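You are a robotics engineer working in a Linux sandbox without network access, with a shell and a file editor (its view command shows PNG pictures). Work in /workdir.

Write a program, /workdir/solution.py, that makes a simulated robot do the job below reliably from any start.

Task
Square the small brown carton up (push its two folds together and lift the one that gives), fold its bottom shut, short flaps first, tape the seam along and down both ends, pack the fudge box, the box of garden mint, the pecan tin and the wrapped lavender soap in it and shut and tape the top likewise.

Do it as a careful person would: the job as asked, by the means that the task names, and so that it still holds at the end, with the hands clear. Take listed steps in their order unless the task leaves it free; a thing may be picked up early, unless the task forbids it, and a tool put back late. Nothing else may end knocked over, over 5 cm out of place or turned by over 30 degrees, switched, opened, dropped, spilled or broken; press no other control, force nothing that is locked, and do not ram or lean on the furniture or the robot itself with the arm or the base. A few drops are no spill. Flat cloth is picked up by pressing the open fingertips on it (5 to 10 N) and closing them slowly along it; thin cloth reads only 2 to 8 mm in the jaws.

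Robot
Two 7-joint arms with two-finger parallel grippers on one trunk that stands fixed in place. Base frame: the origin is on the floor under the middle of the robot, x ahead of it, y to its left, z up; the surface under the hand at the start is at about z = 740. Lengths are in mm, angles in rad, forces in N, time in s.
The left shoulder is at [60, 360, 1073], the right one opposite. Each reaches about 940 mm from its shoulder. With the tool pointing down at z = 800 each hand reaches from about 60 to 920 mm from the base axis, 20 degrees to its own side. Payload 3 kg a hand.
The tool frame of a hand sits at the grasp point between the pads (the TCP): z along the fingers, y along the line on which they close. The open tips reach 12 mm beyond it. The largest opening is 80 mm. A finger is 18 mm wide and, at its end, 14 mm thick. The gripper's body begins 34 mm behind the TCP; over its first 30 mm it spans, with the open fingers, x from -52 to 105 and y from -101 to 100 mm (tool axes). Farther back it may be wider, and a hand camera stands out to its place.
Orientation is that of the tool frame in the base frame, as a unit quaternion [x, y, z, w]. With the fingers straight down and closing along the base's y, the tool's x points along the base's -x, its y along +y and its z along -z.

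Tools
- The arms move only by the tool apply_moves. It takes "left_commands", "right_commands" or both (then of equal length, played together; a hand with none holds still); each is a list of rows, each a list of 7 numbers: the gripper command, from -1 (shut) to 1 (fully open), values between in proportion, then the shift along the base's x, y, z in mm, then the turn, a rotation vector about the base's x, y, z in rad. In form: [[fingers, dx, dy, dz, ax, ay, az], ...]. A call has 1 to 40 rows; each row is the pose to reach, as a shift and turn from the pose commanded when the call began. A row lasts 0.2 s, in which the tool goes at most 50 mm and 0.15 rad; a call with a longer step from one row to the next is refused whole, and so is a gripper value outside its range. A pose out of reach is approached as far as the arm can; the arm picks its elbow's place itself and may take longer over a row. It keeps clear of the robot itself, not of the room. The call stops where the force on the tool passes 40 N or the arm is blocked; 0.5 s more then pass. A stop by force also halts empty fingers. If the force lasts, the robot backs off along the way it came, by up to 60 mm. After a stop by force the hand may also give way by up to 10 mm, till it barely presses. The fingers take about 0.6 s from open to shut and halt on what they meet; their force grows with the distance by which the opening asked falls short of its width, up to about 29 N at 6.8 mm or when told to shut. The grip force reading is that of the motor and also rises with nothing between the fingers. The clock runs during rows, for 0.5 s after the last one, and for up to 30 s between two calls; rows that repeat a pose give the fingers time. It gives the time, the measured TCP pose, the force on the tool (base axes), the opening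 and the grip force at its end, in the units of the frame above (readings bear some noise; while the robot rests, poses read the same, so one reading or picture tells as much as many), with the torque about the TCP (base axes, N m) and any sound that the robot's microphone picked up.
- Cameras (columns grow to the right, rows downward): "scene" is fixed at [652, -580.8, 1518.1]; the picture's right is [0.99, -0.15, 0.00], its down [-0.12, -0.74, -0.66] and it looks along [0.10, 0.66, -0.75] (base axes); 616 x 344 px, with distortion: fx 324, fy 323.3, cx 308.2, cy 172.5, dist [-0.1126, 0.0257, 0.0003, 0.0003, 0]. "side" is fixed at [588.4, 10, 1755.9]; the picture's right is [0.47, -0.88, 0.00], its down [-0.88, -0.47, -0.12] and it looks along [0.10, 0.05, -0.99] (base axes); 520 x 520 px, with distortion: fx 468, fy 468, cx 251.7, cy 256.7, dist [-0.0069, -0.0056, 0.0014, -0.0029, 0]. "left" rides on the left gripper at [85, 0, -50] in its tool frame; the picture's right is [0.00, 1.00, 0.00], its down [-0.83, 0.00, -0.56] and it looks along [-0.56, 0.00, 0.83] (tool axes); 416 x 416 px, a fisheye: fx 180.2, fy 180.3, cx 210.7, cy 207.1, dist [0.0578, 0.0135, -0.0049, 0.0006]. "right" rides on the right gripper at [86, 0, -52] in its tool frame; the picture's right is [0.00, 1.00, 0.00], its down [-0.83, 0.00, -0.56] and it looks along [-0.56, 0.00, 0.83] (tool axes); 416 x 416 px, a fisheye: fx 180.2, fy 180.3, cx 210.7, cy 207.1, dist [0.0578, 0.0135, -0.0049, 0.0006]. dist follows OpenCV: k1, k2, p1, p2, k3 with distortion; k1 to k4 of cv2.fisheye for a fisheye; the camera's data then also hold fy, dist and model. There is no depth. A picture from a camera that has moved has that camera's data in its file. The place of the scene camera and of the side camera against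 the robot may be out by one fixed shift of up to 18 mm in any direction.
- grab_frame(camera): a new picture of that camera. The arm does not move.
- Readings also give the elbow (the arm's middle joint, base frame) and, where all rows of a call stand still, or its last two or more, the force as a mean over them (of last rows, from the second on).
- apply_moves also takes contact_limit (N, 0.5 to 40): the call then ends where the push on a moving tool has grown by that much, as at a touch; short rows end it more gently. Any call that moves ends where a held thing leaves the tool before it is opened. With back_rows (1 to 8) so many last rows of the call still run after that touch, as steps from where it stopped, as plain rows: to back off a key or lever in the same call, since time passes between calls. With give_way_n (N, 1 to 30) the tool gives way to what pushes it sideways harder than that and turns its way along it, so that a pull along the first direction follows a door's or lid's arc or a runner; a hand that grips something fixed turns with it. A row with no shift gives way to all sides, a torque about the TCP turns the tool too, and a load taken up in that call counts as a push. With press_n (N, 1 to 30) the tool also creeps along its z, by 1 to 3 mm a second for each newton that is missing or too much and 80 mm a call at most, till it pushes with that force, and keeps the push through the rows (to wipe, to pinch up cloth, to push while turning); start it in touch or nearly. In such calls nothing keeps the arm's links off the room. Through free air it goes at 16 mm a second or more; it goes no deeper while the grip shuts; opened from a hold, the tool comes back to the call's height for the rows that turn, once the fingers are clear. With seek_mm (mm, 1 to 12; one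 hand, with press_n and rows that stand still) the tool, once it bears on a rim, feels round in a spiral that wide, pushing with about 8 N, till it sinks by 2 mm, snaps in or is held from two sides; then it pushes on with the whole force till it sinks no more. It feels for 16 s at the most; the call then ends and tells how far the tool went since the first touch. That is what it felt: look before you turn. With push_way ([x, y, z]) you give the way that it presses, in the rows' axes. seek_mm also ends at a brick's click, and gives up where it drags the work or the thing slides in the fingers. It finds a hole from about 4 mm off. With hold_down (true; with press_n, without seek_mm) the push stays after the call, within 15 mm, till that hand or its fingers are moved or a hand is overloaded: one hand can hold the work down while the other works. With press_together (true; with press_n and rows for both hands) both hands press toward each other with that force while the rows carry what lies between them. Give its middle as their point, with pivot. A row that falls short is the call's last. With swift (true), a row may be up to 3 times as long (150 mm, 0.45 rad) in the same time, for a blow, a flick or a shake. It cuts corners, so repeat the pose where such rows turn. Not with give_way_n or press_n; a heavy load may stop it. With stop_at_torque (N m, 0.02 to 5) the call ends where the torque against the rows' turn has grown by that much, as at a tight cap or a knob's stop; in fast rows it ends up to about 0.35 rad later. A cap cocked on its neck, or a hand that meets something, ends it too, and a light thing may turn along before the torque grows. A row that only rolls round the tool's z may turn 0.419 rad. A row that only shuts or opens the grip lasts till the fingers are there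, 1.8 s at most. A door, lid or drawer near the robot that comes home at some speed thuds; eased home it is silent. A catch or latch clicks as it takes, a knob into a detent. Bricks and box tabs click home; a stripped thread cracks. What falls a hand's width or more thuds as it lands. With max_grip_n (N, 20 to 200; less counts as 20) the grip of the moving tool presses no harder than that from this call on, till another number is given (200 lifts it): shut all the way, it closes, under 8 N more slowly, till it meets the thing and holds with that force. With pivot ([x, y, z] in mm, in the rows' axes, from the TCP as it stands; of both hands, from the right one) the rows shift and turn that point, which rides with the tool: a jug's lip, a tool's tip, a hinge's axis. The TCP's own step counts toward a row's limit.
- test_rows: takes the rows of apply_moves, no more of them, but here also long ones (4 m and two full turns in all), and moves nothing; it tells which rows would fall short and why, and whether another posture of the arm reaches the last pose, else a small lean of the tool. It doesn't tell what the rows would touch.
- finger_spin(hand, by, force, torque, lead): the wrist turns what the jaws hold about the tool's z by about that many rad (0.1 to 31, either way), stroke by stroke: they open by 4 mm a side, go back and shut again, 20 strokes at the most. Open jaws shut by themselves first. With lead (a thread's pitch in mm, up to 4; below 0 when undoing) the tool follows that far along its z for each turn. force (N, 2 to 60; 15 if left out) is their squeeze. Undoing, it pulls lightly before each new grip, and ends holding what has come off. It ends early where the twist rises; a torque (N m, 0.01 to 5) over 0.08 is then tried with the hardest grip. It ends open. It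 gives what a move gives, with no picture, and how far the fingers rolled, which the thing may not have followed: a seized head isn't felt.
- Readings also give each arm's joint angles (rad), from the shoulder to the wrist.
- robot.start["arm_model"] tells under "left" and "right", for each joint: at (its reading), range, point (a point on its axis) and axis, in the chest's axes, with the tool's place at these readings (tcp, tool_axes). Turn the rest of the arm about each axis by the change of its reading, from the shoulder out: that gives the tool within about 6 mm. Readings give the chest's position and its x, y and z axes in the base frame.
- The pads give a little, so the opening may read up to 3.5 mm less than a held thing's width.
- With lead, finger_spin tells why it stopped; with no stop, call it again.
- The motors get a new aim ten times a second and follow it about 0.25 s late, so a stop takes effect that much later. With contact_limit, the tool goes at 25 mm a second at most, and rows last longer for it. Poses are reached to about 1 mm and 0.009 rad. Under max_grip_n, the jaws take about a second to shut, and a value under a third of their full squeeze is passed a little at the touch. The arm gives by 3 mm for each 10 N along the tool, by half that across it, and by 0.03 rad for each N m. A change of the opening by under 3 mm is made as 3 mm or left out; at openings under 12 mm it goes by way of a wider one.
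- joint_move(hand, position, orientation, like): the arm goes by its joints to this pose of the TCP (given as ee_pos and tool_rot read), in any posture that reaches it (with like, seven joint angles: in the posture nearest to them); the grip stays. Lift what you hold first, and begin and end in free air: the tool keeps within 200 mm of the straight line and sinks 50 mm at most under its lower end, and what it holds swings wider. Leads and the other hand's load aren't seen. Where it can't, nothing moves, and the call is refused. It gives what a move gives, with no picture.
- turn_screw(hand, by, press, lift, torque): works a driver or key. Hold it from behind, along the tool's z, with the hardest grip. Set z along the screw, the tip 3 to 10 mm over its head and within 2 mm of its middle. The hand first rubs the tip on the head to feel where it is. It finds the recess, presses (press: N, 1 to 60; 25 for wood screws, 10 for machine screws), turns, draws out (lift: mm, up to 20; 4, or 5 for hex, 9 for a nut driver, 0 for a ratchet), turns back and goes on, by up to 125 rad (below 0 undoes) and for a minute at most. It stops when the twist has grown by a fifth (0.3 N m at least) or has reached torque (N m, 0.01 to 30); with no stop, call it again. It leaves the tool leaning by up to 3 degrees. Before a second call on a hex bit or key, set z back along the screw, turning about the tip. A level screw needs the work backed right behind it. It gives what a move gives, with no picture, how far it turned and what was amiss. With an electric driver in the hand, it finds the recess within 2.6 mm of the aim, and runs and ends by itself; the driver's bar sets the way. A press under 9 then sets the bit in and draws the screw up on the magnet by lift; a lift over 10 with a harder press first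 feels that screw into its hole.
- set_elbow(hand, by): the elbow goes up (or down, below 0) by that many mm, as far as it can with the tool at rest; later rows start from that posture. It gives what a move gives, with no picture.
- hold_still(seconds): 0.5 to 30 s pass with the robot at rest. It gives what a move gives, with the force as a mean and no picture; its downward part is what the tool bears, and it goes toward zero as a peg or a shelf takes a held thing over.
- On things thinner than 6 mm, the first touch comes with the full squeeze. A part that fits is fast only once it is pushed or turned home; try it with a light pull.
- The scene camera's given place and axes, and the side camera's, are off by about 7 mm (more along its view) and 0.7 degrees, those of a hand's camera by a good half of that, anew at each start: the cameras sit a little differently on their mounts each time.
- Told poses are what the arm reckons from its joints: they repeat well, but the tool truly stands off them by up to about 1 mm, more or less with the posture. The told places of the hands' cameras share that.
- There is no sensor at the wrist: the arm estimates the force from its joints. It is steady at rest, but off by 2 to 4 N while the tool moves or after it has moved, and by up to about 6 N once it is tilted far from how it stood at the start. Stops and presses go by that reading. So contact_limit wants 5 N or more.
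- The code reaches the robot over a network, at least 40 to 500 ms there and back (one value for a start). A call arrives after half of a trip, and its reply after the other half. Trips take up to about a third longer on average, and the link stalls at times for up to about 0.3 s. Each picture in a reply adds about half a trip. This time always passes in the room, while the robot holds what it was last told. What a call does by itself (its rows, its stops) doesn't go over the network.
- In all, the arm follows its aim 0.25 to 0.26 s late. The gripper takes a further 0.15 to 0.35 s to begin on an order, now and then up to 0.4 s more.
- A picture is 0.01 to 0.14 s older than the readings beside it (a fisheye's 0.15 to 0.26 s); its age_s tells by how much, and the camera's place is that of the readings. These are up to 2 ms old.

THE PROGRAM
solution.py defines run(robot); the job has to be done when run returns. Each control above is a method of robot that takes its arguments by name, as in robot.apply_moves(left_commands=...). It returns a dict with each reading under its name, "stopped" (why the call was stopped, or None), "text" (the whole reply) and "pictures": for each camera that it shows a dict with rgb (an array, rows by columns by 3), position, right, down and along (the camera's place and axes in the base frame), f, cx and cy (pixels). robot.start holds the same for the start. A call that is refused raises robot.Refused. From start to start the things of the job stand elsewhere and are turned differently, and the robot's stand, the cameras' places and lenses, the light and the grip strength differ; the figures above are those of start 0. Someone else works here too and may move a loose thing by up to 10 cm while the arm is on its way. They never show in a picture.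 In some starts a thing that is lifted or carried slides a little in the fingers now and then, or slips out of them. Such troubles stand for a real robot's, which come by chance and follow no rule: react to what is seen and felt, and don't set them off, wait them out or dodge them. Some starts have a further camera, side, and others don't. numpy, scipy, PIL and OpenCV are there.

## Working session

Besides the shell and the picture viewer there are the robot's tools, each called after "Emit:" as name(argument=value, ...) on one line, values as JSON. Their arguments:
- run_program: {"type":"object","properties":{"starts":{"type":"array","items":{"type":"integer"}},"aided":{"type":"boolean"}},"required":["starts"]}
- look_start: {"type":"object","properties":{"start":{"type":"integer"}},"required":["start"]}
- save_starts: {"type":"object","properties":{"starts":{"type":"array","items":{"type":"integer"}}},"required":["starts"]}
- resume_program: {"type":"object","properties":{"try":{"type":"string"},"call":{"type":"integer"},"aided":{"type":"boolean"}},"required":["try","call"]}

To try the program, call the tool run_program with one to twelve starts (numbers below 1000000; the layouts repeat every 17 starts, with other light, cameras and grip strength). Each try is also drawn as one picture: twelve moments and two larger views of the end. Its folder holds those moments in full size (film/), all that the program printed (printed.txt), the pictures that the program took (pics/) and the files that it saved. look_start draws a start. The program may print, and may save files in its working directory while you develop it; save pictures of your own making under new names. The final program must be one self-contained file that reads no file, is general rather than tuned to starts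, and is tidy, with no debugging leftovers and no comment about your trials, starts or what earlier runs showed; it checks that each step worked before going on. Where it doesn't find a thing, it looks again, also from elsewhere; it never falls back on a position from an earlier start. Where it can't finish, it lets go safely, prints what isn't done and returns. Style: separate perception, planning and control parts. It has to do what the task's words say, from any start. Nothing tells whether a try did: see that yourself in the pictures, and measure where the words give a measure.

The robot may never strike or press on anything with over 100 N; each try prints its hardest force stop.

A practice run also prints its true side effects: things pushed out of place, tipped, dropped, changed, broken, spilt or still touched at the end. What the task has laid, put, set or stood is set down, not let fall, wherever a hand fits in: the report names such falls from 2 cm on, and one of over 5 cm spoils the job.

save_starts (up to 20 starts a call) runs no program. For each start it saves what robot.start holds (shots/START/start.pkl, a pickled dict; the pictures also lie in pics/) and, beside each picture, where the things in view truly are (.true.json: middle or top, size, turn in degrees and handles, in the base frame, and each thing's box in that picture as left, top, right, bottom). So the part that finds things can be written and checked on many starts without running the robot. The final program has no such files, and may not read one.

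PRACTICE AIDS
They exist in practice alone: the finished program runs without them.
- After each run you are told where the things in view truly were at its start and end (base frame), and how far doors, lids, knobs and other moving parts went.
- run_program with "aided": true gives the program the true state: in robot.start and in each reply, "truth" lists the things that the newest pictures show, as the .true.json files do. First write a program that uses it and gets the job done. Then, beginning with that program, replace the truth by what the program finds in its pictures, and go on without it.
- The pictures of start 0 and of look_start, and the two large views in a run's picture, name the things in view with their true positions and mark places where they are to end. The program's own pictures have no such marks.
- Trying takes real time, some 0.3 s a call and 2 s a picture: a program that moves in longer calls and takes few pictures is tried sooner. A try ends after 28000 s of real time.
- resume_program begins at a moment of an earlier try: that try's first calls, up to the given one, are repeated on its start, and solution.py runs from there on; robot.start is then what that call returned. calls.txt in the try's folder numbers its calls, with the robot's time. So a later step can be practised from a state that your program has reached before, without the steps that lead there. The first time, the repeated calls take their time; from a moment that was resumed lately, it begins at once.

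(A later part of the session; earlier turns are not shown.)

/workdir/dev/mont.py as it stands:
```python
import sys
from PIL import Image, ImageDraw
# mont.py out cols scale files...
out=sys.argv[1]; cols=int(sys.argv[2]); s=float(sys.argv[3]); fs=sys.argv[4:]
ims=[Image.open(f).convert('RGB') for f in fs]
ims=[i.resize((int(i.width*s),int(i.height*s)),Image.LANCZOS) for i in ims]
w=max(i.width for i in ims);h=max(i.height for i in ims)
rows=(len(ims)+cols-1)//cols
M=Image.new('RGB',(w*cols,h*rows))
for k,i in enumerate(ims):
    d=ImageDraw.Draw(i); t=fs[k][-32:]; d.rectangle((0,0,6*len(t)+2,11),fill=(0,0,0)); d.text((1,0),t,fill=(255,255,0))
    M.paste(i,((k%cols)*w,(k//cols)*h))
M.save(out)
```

View /workdir/v/a.png

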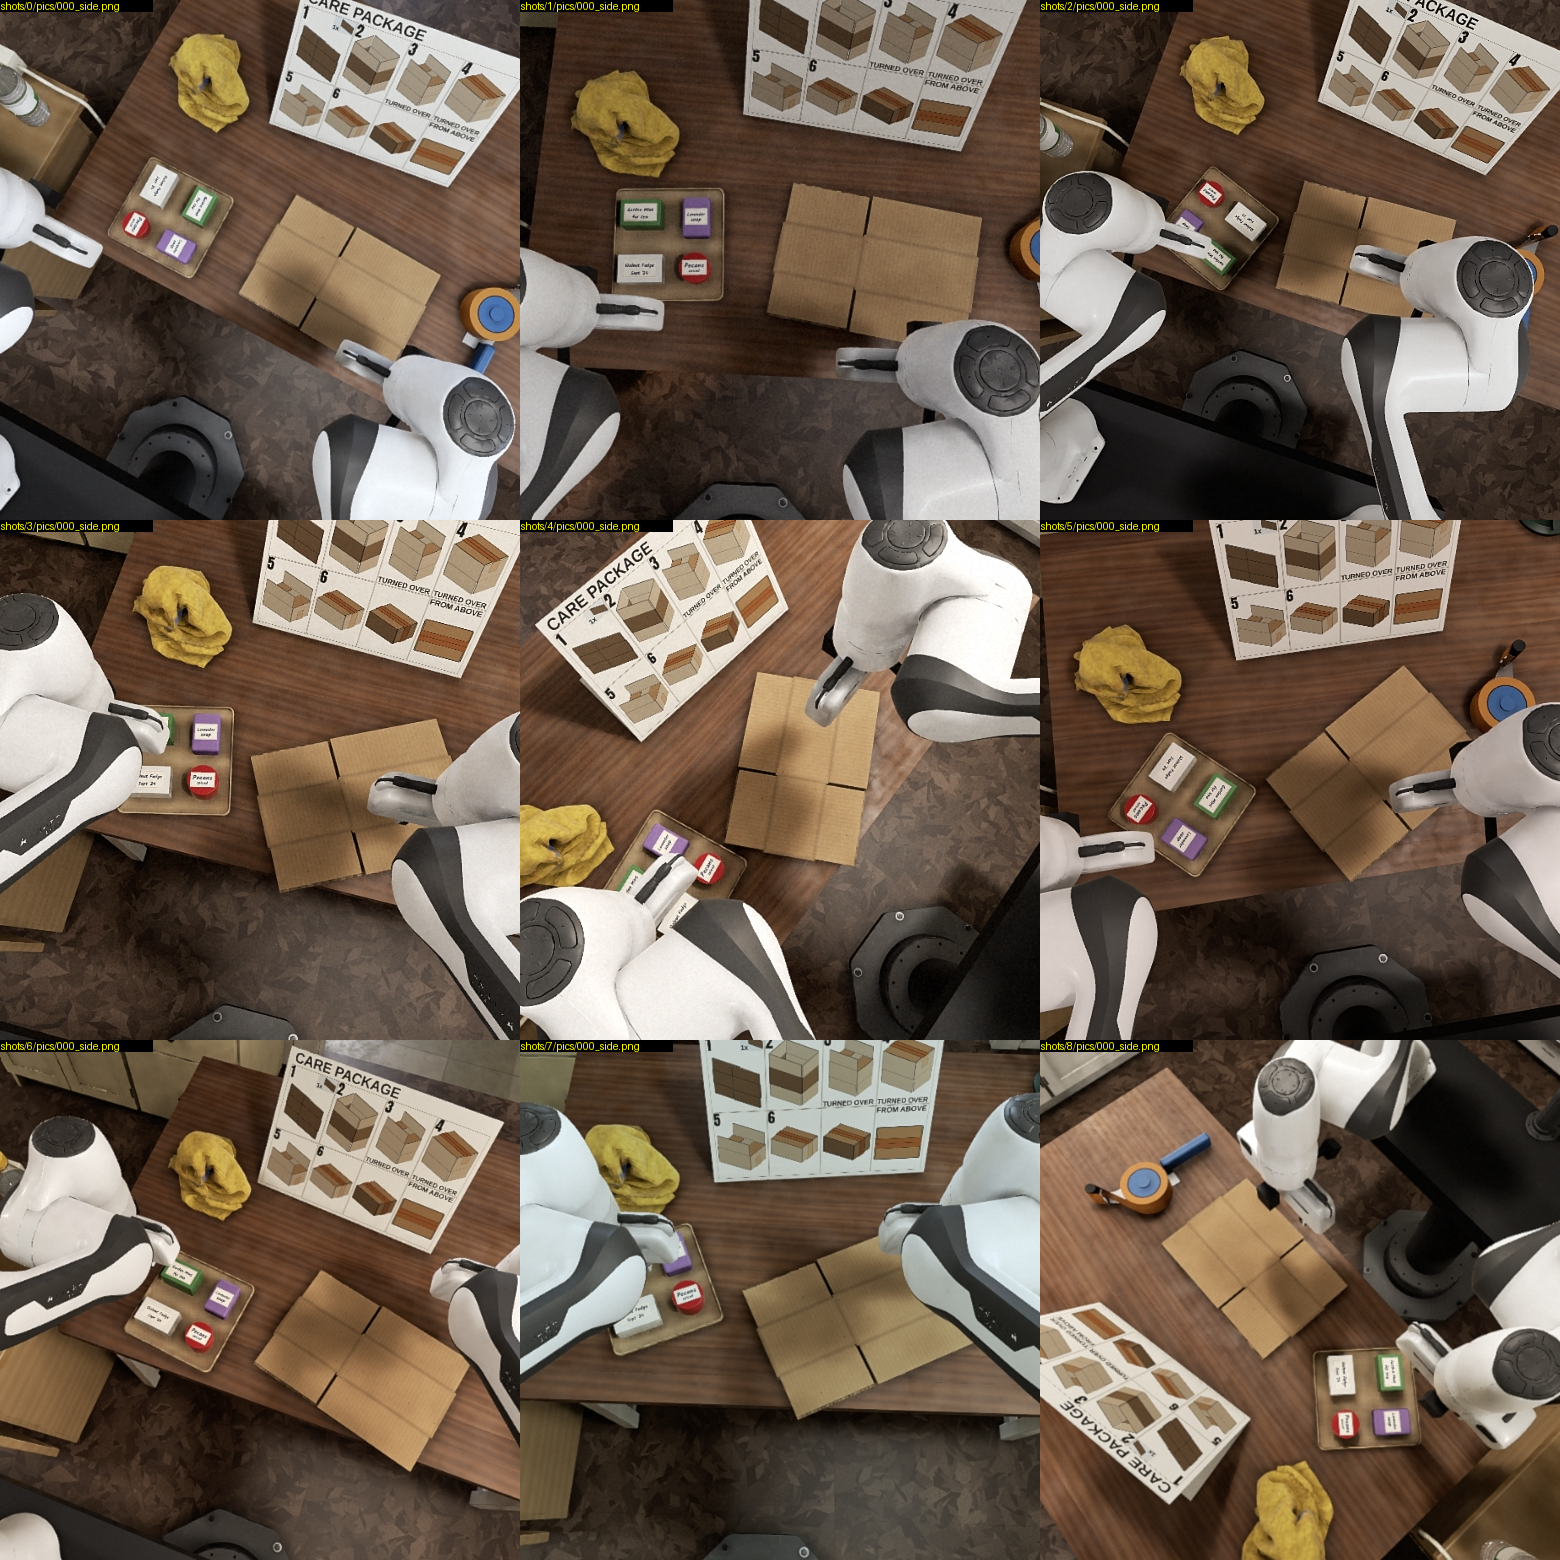

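View /workdir/v/b.png

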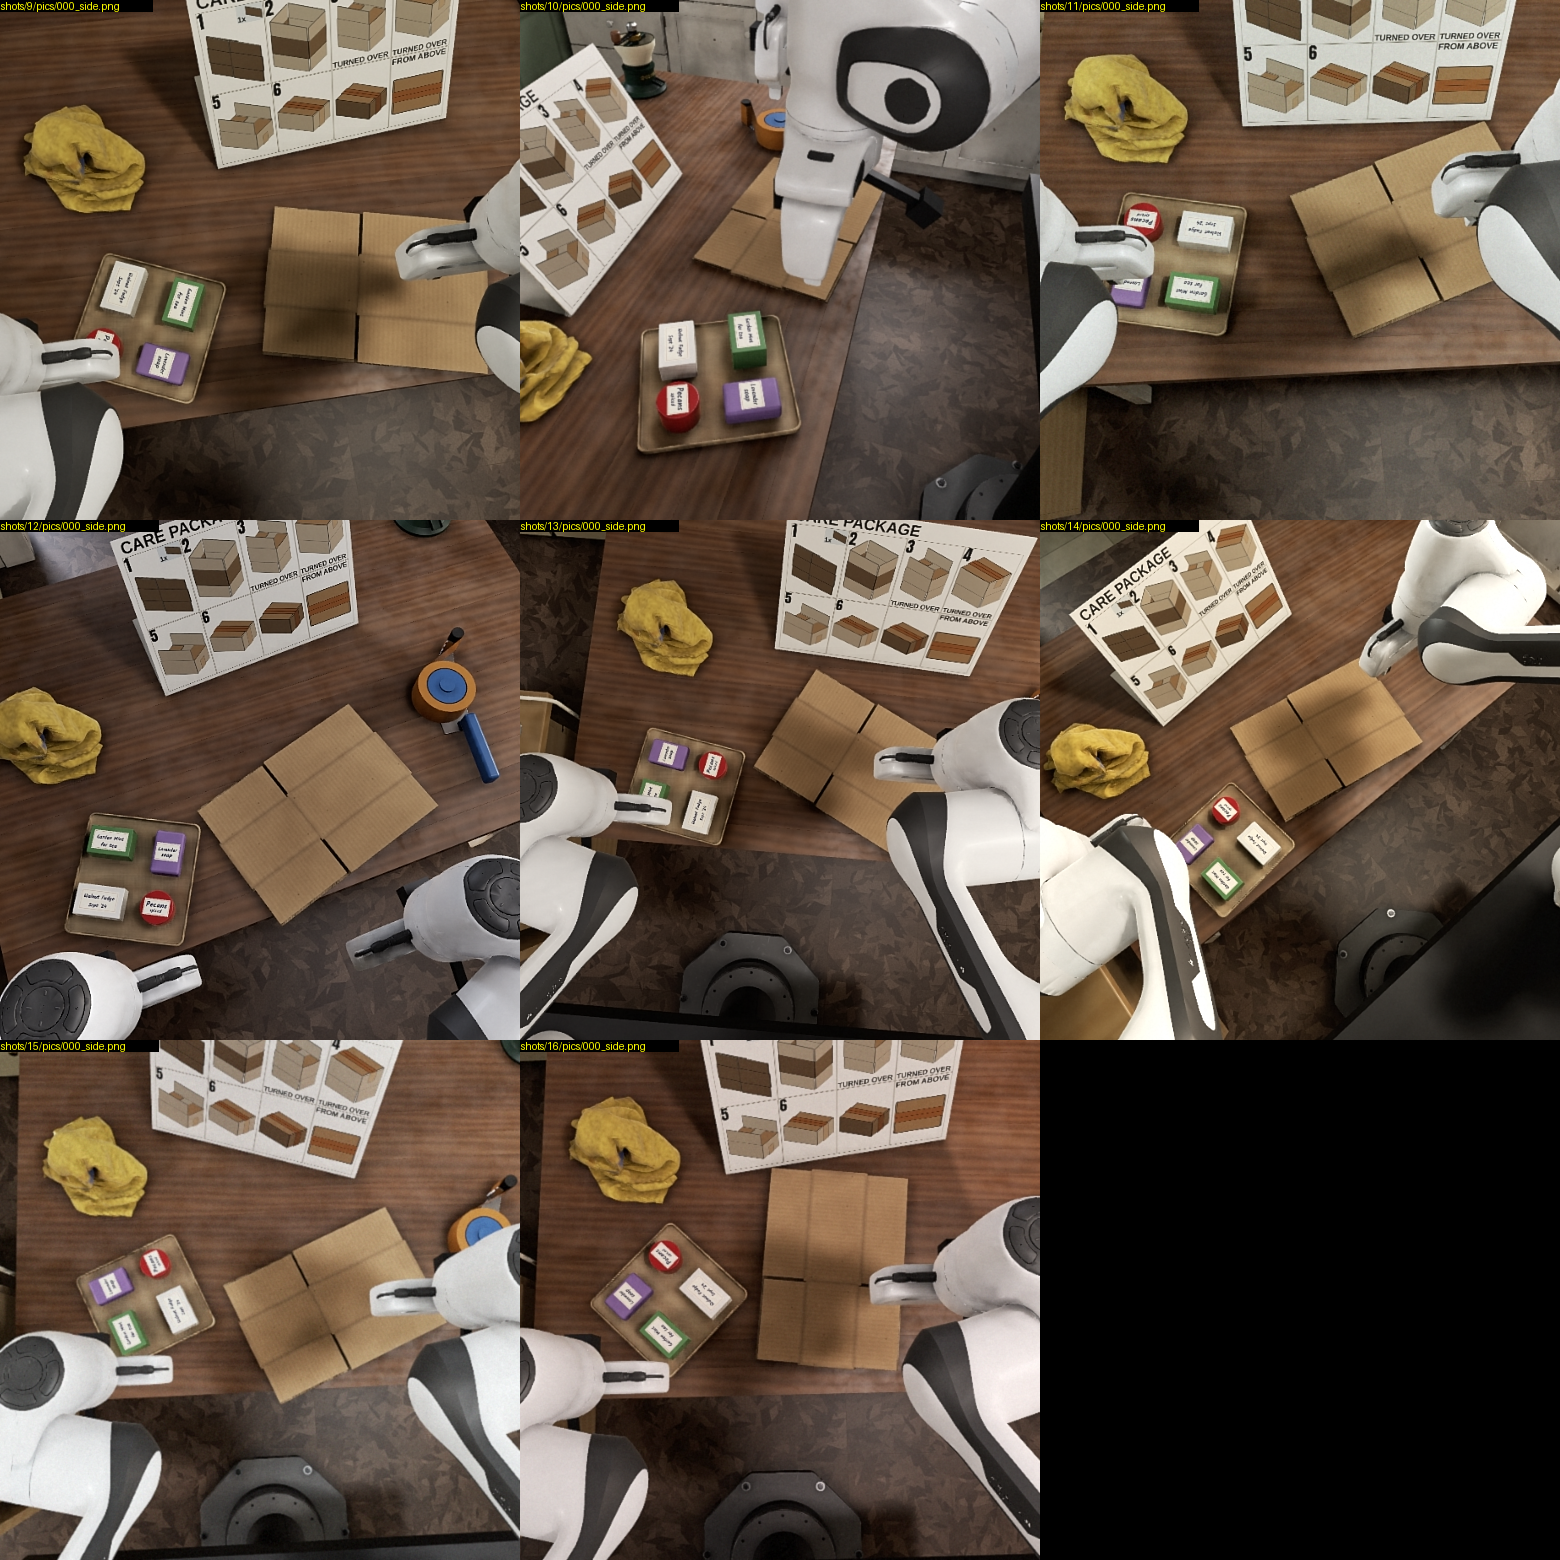

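```bash
cd /workdir; cat > dev/lib0.py <<'E'
import math, time, json, pickle
import numpy as np, cv2
from scipy.spatial.transform import Rotation as Rot, Slerp
np.set_printoptions(precision=1, suppress=True, linewidth=160)
def V(*a): return np.array(a, float)
def unit(v): v=np.asarray(v,float); return v/np.linalg.norm(v)
def frame(z, y):
    """tool rotation matrix from finger direction z and closing line y"""
    z=unit(z); y=np.asarray(y,float); y=unit(y-z*(y@z)); return np.column_stack([np.cross(y,z),y,z])
def rz(deg): return Rot.from_euler('z',deg,degrees=True).as_matrix()
def rax(ax,deg): return Rot.from_rotvec(unit(ax)*math.radians(deg)).as_matrix()
DOWN=frame((0,0,-1),(0,1,0))
HANDS=('left','right')
class Rig:
    def __init__(s, robot):
        s.r=robot; s.last=robot.start; s.n=0
        s.p={h:np.array(s.last[h+'_ee_pos'],float) for h in HANDS}
        s.R={h:Rot.from_quat(s.last[h+'_tool_rot']).as_matrix() for h in HANDS}
        s.g={h:(s.last[h+'_gripper_width'] if s.last[h+'_grip_force']<8 else 0) for h in HANDS}
        s.truth={}
        s.note(s.last)
    def note(s,o):
        for t in (o.get('truth') or []):
            if isinstance(t,dict) and 'name' in t: s.truth[t['name']]=t
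    def pos(s,h): return np.array(s.last[h+'_ee_pos'],float)
    def rot(s,h): return Rot.from_quat(s.last[h+'_tool_rot']).as_matrix()
    def force(s,h): return np.array(s.last[h+'_ft_force'],float)
    def sync(s,h): s.p[h]=s.pos(h); s.R[h]=s.rot(h)
    def play(s, paths, **kw):
        """paths: hand -> list of (p,R,g)"""
        n=max(len(v) for v in paths.values())
        for i in range(0,n,40):
            args={}
            for h,v in paths.items():
                v=v+[v[-1]]*(n-len(v))
                args[h+'_commands']=[[float(np.clip(g/40-1,-1,1))]+[float(a) for a in p-s.p[h]]+[float(a) for a in Rot.from_matrix(R@s.R[h].T).as_rotvec()] for p,R,g in v[i:i+40]]
                s._end=getattr(s,'_end',{}); s._end[h]=v[i:i+40][-1]
            o=s.r.apply_moves(**args,**kw); s.last=o; s.note(o)
            for h in paths:
                s.p[h],s.R[h],s.g[h]=s._end[h]
            if o['stopped']:
                print('STOP',o['stopped'])
                for h in paths: s.sync(h)
                return False
        return True
    def line(s,h,p=None,R=None,g=None,step=40,astep=0.12,frm=None,n=None):
        p0,R0,g0=frm if frm else (s.p[h],s.R[h],s.g[h])
        p=p0 if p is None else np.asarray(p,float); R=R0 if R is None else R; g=g0 if g is None else g
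        rv=Rot.from_matrix(R@R0.T).as_rotvec()
        if n is None: n=max(1,math.ceil(np.linalg.norm(p-p0)/step),math.ceil(np.linalg.norm(rv)/astep))
        return [(p0+(p-p0)*k/n,Rot.from_rotvec(rv*k/n).as_matrix()@R0,g) for k in range(1,n+1)]
    def via(s,h,pts,step=40,astep=0.12):
        out=[];frm=None
        for q in pts:
            q=tuple(q)+(None,)*(3-len(q))
            out+=s.line(h,*q,step=step,astep=astep,frm=frm); frm=out[-1]
        return out
    def go(s,h,p=None,R=None,g=None,step=40,astep=0.12,**kw):
        return s.play({h:s.line(h,p,R,g,step,astep)},**kw)
    def go2(s,L,Rr,step=40,astep=0.12,**kw):
        a=s.line('left',*L,step=step,astep=astep); b=s.line('right',*Rr,step=step,astep=astep); n=max(len(a),len(b))
        return s.play({'left':s.line('left',*L,n=n),'right':s.line('right',*Rr,n=n)},**kw)
    def snap(s,cam,name=None):
        o=s.r.grab_frame(camera=cam); s.note(o)
        return o['pictures'][cam]
    def show(s,tag=''):
        o=s.last
        print(tag,'t=%.1f'%o['time_s'],*[f"| {h[0]} p={s.pos(h)} e={s.pos(h)-s.p[h]} F={s.force(h)} w={o[h+'_gripper_width']} gf={o[h+'_grip_force']}" for h in HANDS])
E
cat > dev/e1.py <<'E'
def run(robot):
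    g=Rig(robot)
    print(robot.start.keys()); print(json.dumps(robot.start['truth'])[:600])
    print([a for a in dir(robot) if not a.startswith('__')])
    t=time.time()
    g.go('right',V(800,-437,930))
    print(time.time()-t, g.last['text'], g.last.keys(), g.last['pictures'].keys())
    t=time.time()
    o=robot.grab_frame(camera='right'); print(time.time()-t,o['text'],o.keys())
    def view(cam,target,up=(0,1,0)):
        # camera at cam looking at target, picture right = up
        a=unit(target-cam); y=unit(np.array(up,float)-a*(a@np.array(up,float)))
        d=np.cross(a,y)
        z=0.83*a-0.56*d; R=frame(z,y)
        return cam-R@V(86,0,-52),R
    for cam,tg,up in [(V(800,-437,900),V(850,-430,769),(0,1,0)),(V(860,-437,900),V(890,-430,769),(0,1,0)),(V(680,-437,900),V(740,-430,769),(0,1,0))]:
        p,R=view(cam,tg-V(30,0,0),up); p[2]=max(p[2],840); print(p,R[:,2])
        g.go('right',p,R); g.show(); g.snap('right')
    g.go('right',V(750,-430,950),DOWN)
    for yaw,p in [(90,V(880,-440,850)),(-90,V(880,-400,850)),(-90,V(760,-400,850))]:
        g.go('right',V(p[0],p[1],900),rz(yaw)@DOWN); g.go('right',p); g.show(); g.snap('right')
        g.go('right',V(p[0],p[1],900),DOWN)
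    g.go('right',V(600,-500,1000),DOWN)
    g.go('left',V(800,50,1050),rax((0,1,0),-35)@DOWN); g.snap('left'); g.snap('side'); g.snap('scene')
E
cat dev/lib0.py dev/e1.py > solution.py
```

```text
(no output)
```

Emit:
run_program(starts=[0], aided=true)

```text
start 0: the program ran to its end; ended at 38 s after 26 calls; force stops 0; side effects: none; picture: runs/002_start0/film.png
truly, at the start (base frame, mm): fudge box middle [739.0, 313.0, 760.0], turned 180.0 degrees; small brown carton inside top [691.0, -50.0, 818.0], turned -93.0 degrees; box of garden mint middle [738.0, 213.0, 764.0], turned 180.0 degrees; pecan tin middle [642.0, 313.0, 763.0], turned 180.0 degrees; wrapped lavender soap middle [641.0, 218.0, 757.0], turned 180.0 degrees; small brown carton back bottom flap middle [640.0, -197.0, 751.0], turned to 0.0 degrees (shut 90.0, open 0.0); small brown carton back wall middle [729.0, -202.0, 751.0], turned to 178.0 degrees (shut 90.0, open 0.0); small brown carton right wall middle [728.0, -232.0, 744.0], turned to 2.0 degrees (shut 90.0, open 0.0); small brown carton front bottom flap middle [647.0, -48.0, 742.0], turned to 0.0 degrees (shut 90.0, open 0.0); small brown carton back top flap middle [818.0, -206.0, 751.0], turned to 0.0 degrees (shut 90.0, open 0.0); small brown carton left bottom flap middle [652.0, -18.0, 748.0], turned to 0.0 degrees (shut 90.0, open 0.0); lid middle [750.0, 610.0, 1010.0], turned 90.0 degrees; small brown carton left wall middle [737.0, -22.0, 748.0], turned to 2.0 degrees (shut 90.0, open 0.0); wooden gift tray middle [693.0, 263.0, 745.0], turned 180.0 degrees; blue tape gun middle [783.0, -437.0, 769.0], turned -3.0 degrees; small brown carton front top flap middle [824.0, -56.0, 742.0], turned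 to 0.0 degrees (shut 90.0, open 0.0)
truly, at the end (base frame, mm): fudge box middle [739.0, 313.0, 760.0], turned 180.0 degrees; small brown carton inside top [691.0, -50.0, 818.0], turned -93.0 degrees; box of garden mint middle [738.0, 213.0, 764.0], turned 180.0 degrees; pecan tin middle [642.0, 313.0, 763.0], turned 180.0 degrees; wrapped lavender soap middle [641.0, 218.0, 757.0], turned 180.0 degrees; small brown carton left top flap middle [822.0, -26.0, 748.0], turned to 0.0 degrees (shut 90.0, open 0.0); small brown carton left wall middle [737.0, -22.0, 748.0], turned to 2.0 degrees (shut 90.0, open 0.0); small brown carton front top flap middle [824.0, -56.0, 742.0], turned to 0.0 degrees (shut 90.0, open 0.0); small brown carton left bottom flap middle [652.0, -18.0, 748.0], turned to 0.0 degrees (shut 90.0, open 0.0); small brown carton front bottom flap middle [647.0, -48.0, 742.0], turned to 0.0 degrees (shut 90.0, open 0.0); carton leaflet middle [1105.0, -23.0, 873.0], turned -83.0 degrees; wooden gift tray middle [693.0, 263.0, 745.0], turned 180.0 degrees; small brown carton back top flap middle [818.0, -206.0, 751.0], turned to 0.0 degrees (shut 90.0, open 0.0); small brown carton back wall middle [729.0, -202.0, 751.0], turned to 178.0 degrees (shut 90.0, open 0.0); blue tape gun middle [783.0, -437.0, 769.0], turned -3.0 degrees; small brown carton back bottom flap middle [640.0, -197.0, 751.0], turned to 0.0 degrees (shut 90.0, open 0.0)
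truly, parts that move: small brown carton back bottom flap turns from 90 (shut) to 0 (open) degrees: 0 at the start, 0 to 0 on the way, 0 at the end; small brown carton back wall turns from 90 (shut) to 0 (open) degrees: 178 at the start, 178 to 178 on the way, 178 at the end; small brown carton right wall turns from 90 (shut) to 0 (open) degrees: 2 at the start, 2 to 2 on the way, 2 at the end; small brown carton front bottom flap turns from 90 (shut) to 0 (open) degrees: 0 at the start, 0 to 0 on the way, 0 at the end; small brown carton back top flap turns from 90 (shut) to 0 (open) degrees: 0 at the start, 0 to 0 on the way, 0 at the end; small brown carton left bottom flap turns from 90 (shut) to 0 (open) degrees: 0 at the start, 0 to 0 on the way, 0 at the end; small brown carton left wall turns from 90 (shut) to 0 (open) degrees: 2 at the start, 2 to 2 on the way, 2 at the end; small brown carton front top flap turns from 90 (shut) to 0 (open) degrees: 0 at the start, 0 to 0 on the way, 0 at the end
', '_answer', '_n', 'start']
2.0644731521606445 time_s: 3.0
left_ee_pos: [558.9, 329.7, 1072.7]
left_tool_rot: [0.0, 1.0, 0.0, 0.0]
left_ft_force: [-2.6, -0.3, -1.2]
left_torque: [0.04, -0.35, 0.12]
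left_gripper_width: 80.0
left_grip_force: 0.1
left_joint angles: [-0.007, -0.141, 0.065, 2.229, 0.01, 1.054, 0.052]
left_elbow: [97.1, 355.1, 1397.1]
right_ee_pos: [800.2, -436.2, 931.1]
right_tool_rot: [0.0, 1.0, 0.0, 0.0]
right_ft_force: [0.9, 1.0, -2.2]
right_torque: [-0.08, 0.03, -0.04]
right_gripper_width: 80.0
right_grip_force: 0.0
right_joint angles: [-0.082, 0.763, -0.03, 1.293, 0.024, 1.084, -0.113]
right_elbow: [337.0, -385.0, 1244.1]
right joints allow a turn about the tool's z of: [2.443, -3.84]
chest position: [0.1, -0.1, 1072.9]
chest axes: [[1.0, 0.0, 0.0], [0.0, 1.0, 0.0], [0.0, 0.0, 1.0]] dict_keys(['stopped', 'text', 'time_s', 'left_ee_pos', 'left_tool_rot', 'left_ft_force', 'left_torque', 'left_gripper_width', 'left_grip_force', 'left_joint angles', 'left_elbow', 'right_ee_pos', 'right_tool_rot', 'right_ft_force', 'right_torque', 'right_gripper_width', 'right_grip_force', 'right_joint angles', 'right_elbow', "right joints allow a turn about the tool's z of", 'chest position', 'chest axes', 'truth', 'pictures']) dict_keys([])
0.6165187358856201 taken dict_keys(['stopped', 'text', 'taken', 'truth', 'pictures'])
[ 855.5 -432.2  840. ] [-0.4  0.  -0.9]
 t=4.4 | l p=[ 559.1  329.5 1072.7] e=[ 0.1 -0.2  0. ] F=[-1.7  0.   0.7] w=80.0 gf=0.1 | r p=[ 822.9 -434.2  892.6] e=[-32.6  -2.   52.6] F=[-1.1 -1.1 -1.4] w=80.0 gf=0.0
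[ 902.2 -432.1  840. ] [-0.6  0.  -0.8]
 t=6.1 | l p=[ 558.9  329.7 1072.7] e=[-0.1  0.   0. ] F=[-1.7  0.2  0.7] w=80.0 gf=0.1 | r p=[ 822.7 -435.2  892. ] e=[-79.5  -3.1  52. ] F=[-0.3 -0.4 -1.9] w=80.0 gf=0.1
[ 741.5 -432.3  840. ] [-0.4  0.  -0.9]
 t=8.2 | l p=[ 559.1  329.8 1072.5] e=[ 0.1  0.1 -0.2] F=[-0.9  1.1 -1.5] w=80.0 gf=0.2 | r p=[ 662.1 -434.7  892.2] e=[-79.4  -2.4  52.2] F=[ 0.4 -0.3 -1.9] w=80.0 gf=0.0
 t=14.1 | l p=[ 558.8  329.8 1072.8] e=[-0.2  0.1  0.1] F=[-0.7  0.7  0.1] w=80.0 gf=0.0 | r p=[ 800.6 -442.8  902.6] e=[-79.4  -2.8  52.6] F=[ 1.   1.8 -0.5] w=80.0 gf=0.0
 t=22.1 | l p=[ 558.8  329.7 1072.8] e=[-0.2  0.   0.1] F=[-2.4  1.  -0.3] w=80.0 gf=0.2 | r p=[ 800.8 -403.3  903. ] e=[-79.2  -3.3  53. ] F=[-0.5 -0.9 -0.1] w=80.0 gf=0.0
 t=30.0 | l p=[ 558.7  329.7 1072.8] e=[-0.3  0.   0.1] F=[-2.1 -1.1 -1. ] w=80.0 gf=0.0 | r p=[ 680.6 -403.6  902.6] e=[-79.4  -3.6  52.6] F=[-0.8 -0.1 -1.4] w=80.0 gf=0.1
```

```bash
cd /workdir; ls runs/002_start0 runs/002_start0/*/; cat runs/002_start0/calls.txt | cut -c1-200| head; head -c 1500 runs/002_start0/printed.txt; python3 dev/mont.py v/a.png 3 1.3 runs/002_start0/pics/*right.png
```

```text
runs/002_start0:
calls.txt
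film
film.png
pics
printed.txt
solution.py

runs/002_start0/film/:
00_0s.png
01_6s.png
02_6s.png
03_13s.png
04_21s.png
05_21s.png
06_29s.png
07_29s.png
08_35s.png
09_38s.png
10_38s.png
11_38s.png

runs/002_start0/pics/:
000_left.json
000_left.png
000_right.json
000_right.png
000_scene.json
000_scene.png
000_side.json
000_side.png
002_right.json
002_right.png
004_right.json
004_right.png
007_right.json
007_right.png
009_right.json
009_right.png
014_right.json
014_right.png
019_right.json
019_right.png
024_right.json
024_right.png
029_left.json
029_left.png
030_side.json
030_side.png
031_scene.json
031_scene.png
1 3.0 s apply_moves
2 3.0 s grab_frame
3 4.4 s apply_moves
4 4.5 s grab_frame
5 6.1 s apply_moves
6 6.2 s grab_frame
7 8.2 s apply_moves
8 8.3 s grab_frame
9 9.7 s apply_moves
10 13.1 s apply_moves
dict_keys(['stopped', 'text', 'time_s', 'left_ee_pos', 'left_tool_rot', 'left_ft_force', 'left_torque', 'left_gripper_width', 'left_grip_force', 'left_joint angles', 'left_elbow', 'right_ee_pos', 'right_tool_rot', 'right_ft_force', 'right_torque', 'right_gripper_width', 'right_grip_force', 'right_joint angles', 'right_elbow', 'chest position', 'chest axes', 'truth', 'pictures', 'arm_model'])
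[{"name": "fudge box", "centre": [739.0, 313.0, 760.0], "size": [78.0, 50.0, 32.0], "yaw": 180.0, "tilt": 0, "foot_top_z": [744.0, 776.0]}, {"name": "small brown carton inside", "top": [691.0, -50.0, 818.0], "size": [198.0, 138.0], "yaw": -93.0}, {"name": "box of garden mint", "centre": [738.0, 213.0, 764.0], "size": [72.0, 48.0, 40.0], "yaw": 180.0, "tilt": 0, "foot_top_z": [744.0, 784.0]}, {"name": "pecan tin", "centre": [642.0, 313.0, 763.0], "size": [55.0, 55.0, 38.0], "yaw": 180.0, "tilt": 0, "foot_top_z": [744.0, 782.0]}, {"name": "wrapped lavender soap", "centre": [641.0, 218.0, 757.0],
['Refused', '_answer', '_n', 'start']
2.0644731521606445 time_s: 3.0
left_ee_pos: [558.9, 329.7, 1072.7]
left_tool_rot: [0.0, 1.0, 0.0, 0.0]
left_ft_force: [-2.6, -0.3, -1.2]
left_torque: [0.04, -0.35, 0.12]
left_gripper_width: 80.0
left_grip_force: 0.1
left_joint angles: [-0.007, -0.141, 0.065, 2.229, 0.01, 1.054, 0.052]
left_elbow: [97.1, 355.1, 1397.1]
right_ee_pos: [800.2, -436.2, 931.1]
right_tool_rot: [0.0, 1.0, 0.0, 0.0]
right_ft_force: [0.9, 1.0, -2.2]
right_torque: [-0.08, 0.03, -0.04]
righ
```

View /workdir/v/a.png

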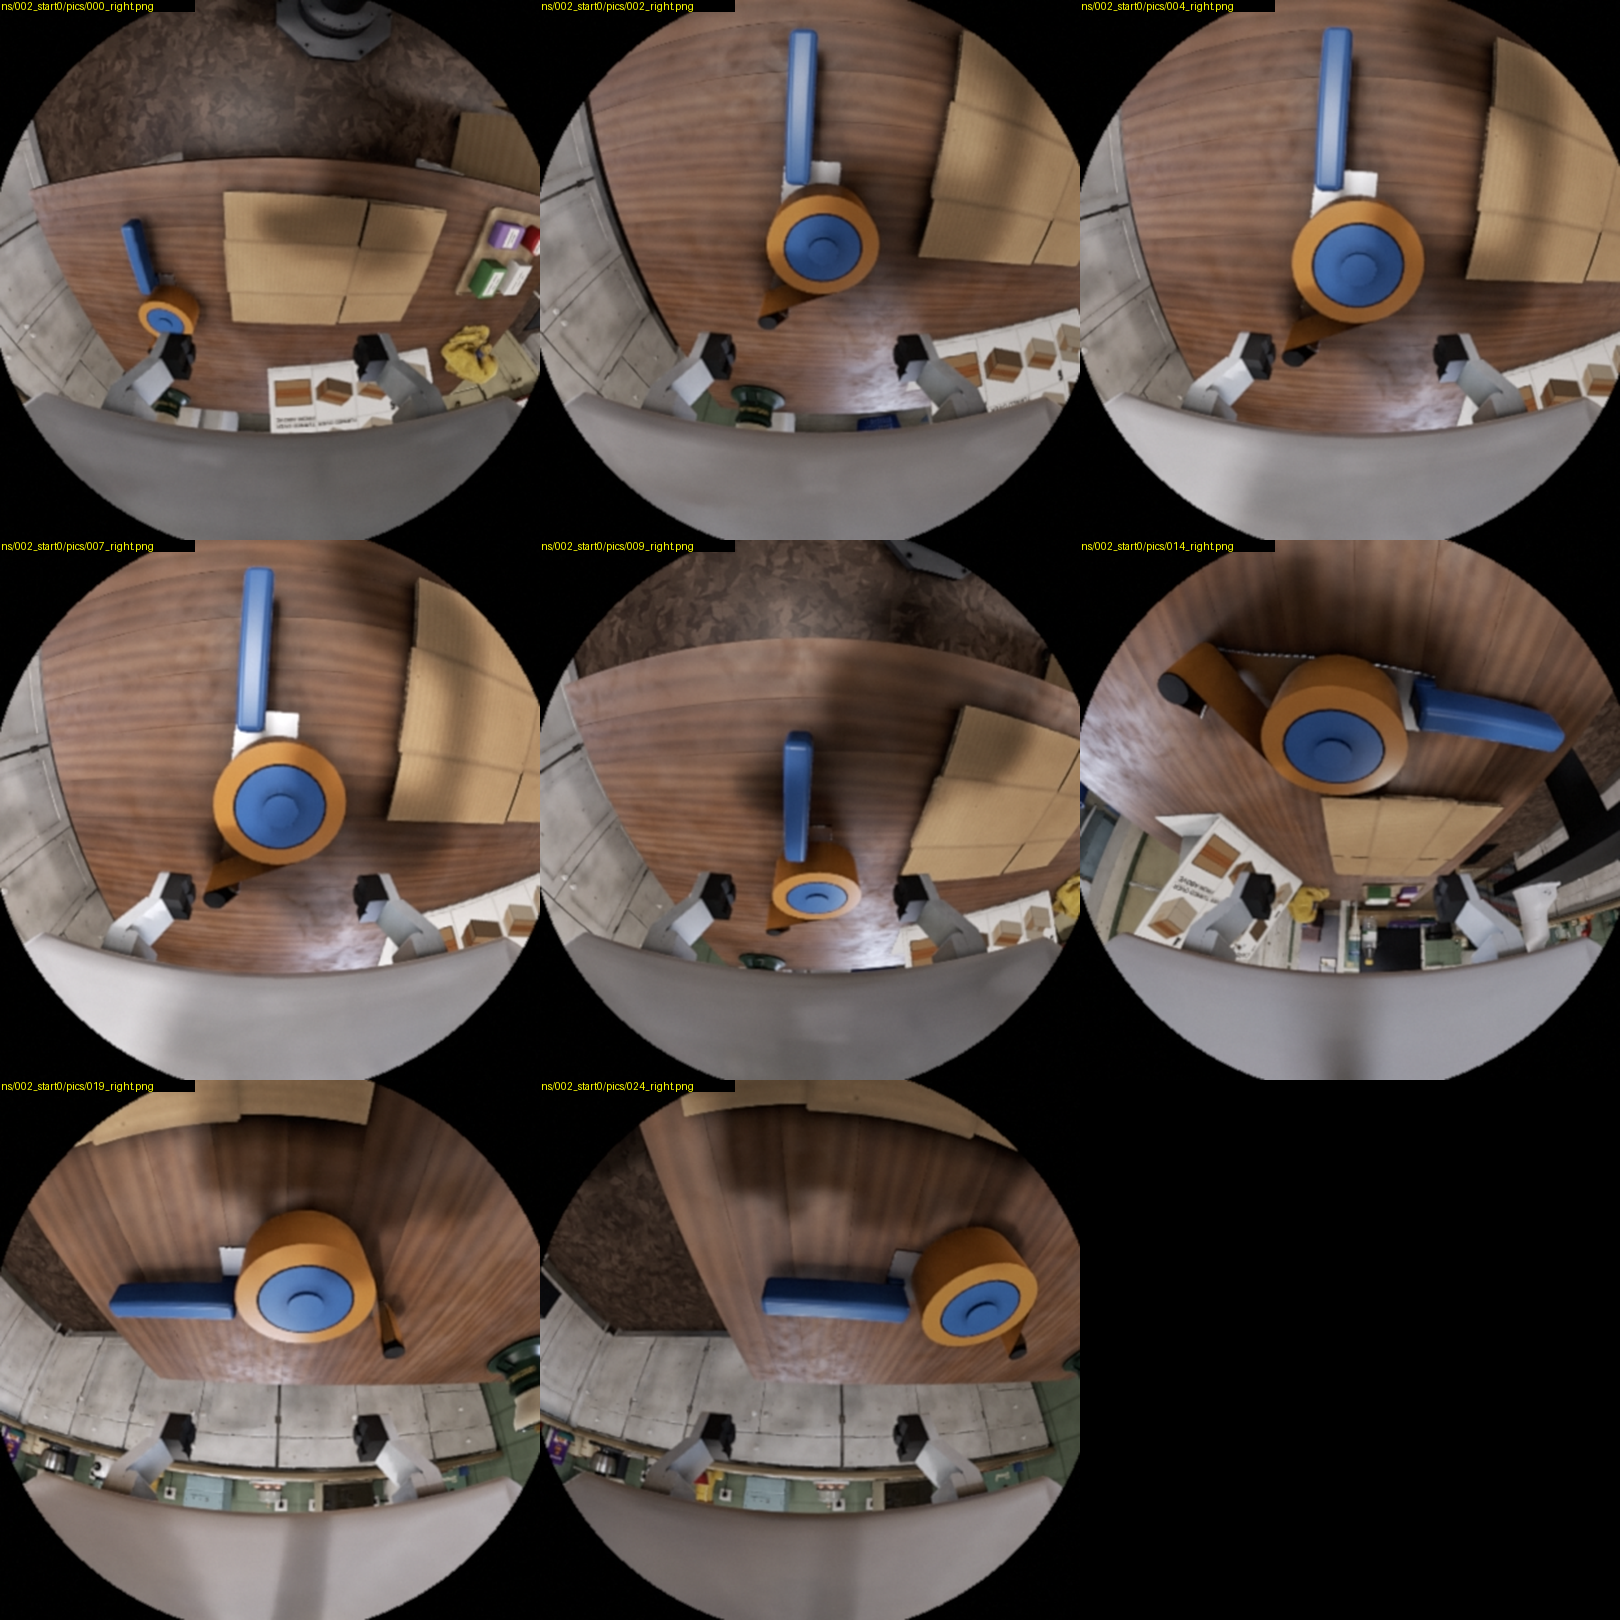

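View /workdir/runs/002_start0/film.png

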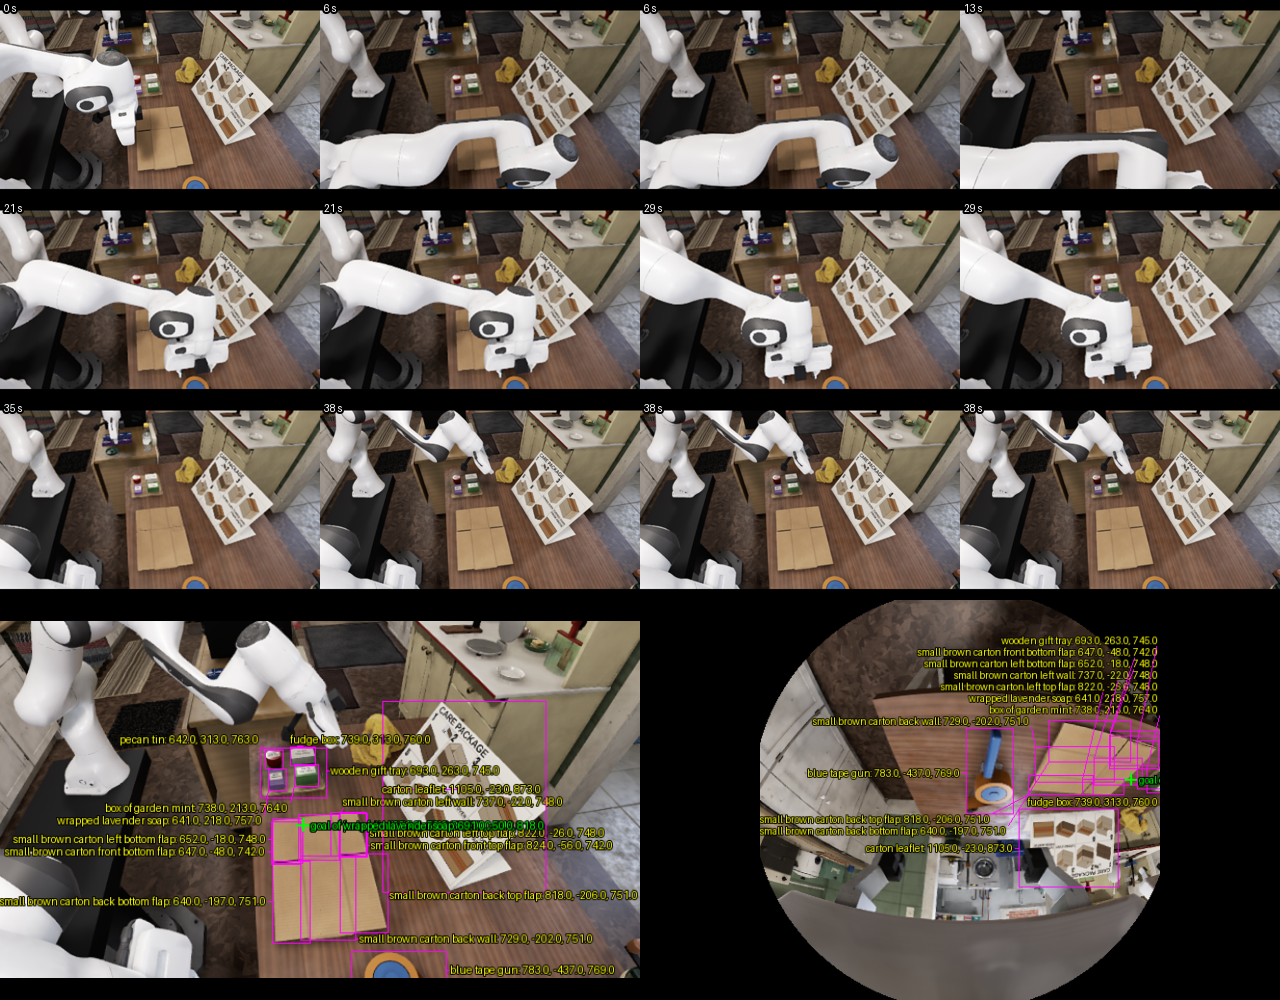

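```bash
cd /workdir; python3 - <<'E'
s=open('dev/lib0.py').read()
s=s.replace("""            if o['stopped']:
                print('STOP',o['stopped'])""","""            extra=[l for l in o['text'].split('\\n') if not l.startswith(('time_s','left_','right_','chest','left joints','right joints','truth'))]
            if extra: print('   >>',' / '.join(extra)[:400])
            for h in paths:
                if np.linalg.norm(s.pos(h)-s.p[h])>9 and not o['stopped']: print('   SHORT',h,s.pos(h)-s.p[h]); s.sync(h)
            if o['stopped']:
                print('   STOP',o['stopped'])""")
s+='''
def view(cam,target,right=(0,1,0)):
    a=unit(target-cam); y=np.array(right,float); y=unit(y-a*(a@y)); d=np.cross(a,y)
    R=frame(0.83*a-0.56*d,y)
    return cam-R@V(86,0,-52),R
'''
open('dev/lib0.py','w').write(s)
E
cat > dev/e1.py <<'E'
def run(robot):
    g=Rig(robot)
    R=rz(-3)@DOWN
    g.go('right',V(720,-451,860),R); g.go('right',V(720,-451,765),step=20)
    print(robot.hold_still(seconds=1)['text'])
    g.go('right',g=0); g.show()
    g.go('right',V(720,-451,950),step=15); print(robot.hold_still(seconds=1)['text'])
    g.snap('right')
    # nose towards +y
    g.go('right',V(600,-200,1000),rz(70)@DOWN); g.show()
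    nose=V(600,-200,1000)+rz(70)@V(205,-25,0)
    print(nose)
    for cam,rt in [(nose+V(-20,30,150),(0,1,0)),(nose+V(-20,30,100),(0,1,0)),(nose+V(-30,130,60),(1,0,0)),(nose+V(-130,60,60),(0,1,0))]:
        p,R=view(cam,nose,rt)
        print(p,R[:,2])
        p2=p+V(-0,100,100)
        g.go('left',p2,R); g.go('left',p,R); g.show(); g.snap('left'); g.go('left',p2,R)
    g.snap('side')
E
cat > dev/e1.py <<'E'
def run(robot):
    g=Rig(robot)
    R=rz(-3)@DOWN
    g.go('right',V(720,-451,860),R); g.go('right',V(720,-451,765),step=20)
    print(robot.hold_still(seconds=1)['text'])
    g.go('right',g=0); g.show()
    g.go('right',V(720,-451,950),step=15); print(robot.hold_still(seconds=1)['text'])
    g.snap('right')
    g.go('right',V(560,-200,900),rz(90)@DOWN); g.show()
    nose=V(560,-200,900)+rz(90)@V(205,-25,0)
    g.go('left',V(600,100,1100),DOWN)
    for d in [V(60,0,110),V(60,0,60),V(60,60,60),V(30,0,60),V(120,0,60)]:
        g.go('left',nose+d+V(0,30,0),DOWN); g.show(); g.snap('left')
    g.go('left',V(600,200,1050),DOWN)
    # roll the gun upright
    g.go('right',V(560,-200,950),rax((0,1,0),-60)@rz(90)@DOWN); g.show()
    for d in [V(60,40,150),V(60,60,110)]:
        g.go('left',nose+d+V(0,30,0),DOWN); g.show(); g.snap('left')
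    g.go('left',V(600,200,1050),DOWN)
    g.go('right',V(560,-200,950),rax((0,1,0),60)@rz(90)@DOWN); g.show()
    for d in [V(60,40,150),V(60,60,110)]:
        g.go('left',nose+d+V(0,30,0),DOWN); g.show(); g.snap('left')
    g.snap('side')
E
cat dev/lib0.py dev/e1.py > solution.py
```

```text
(no output)
```

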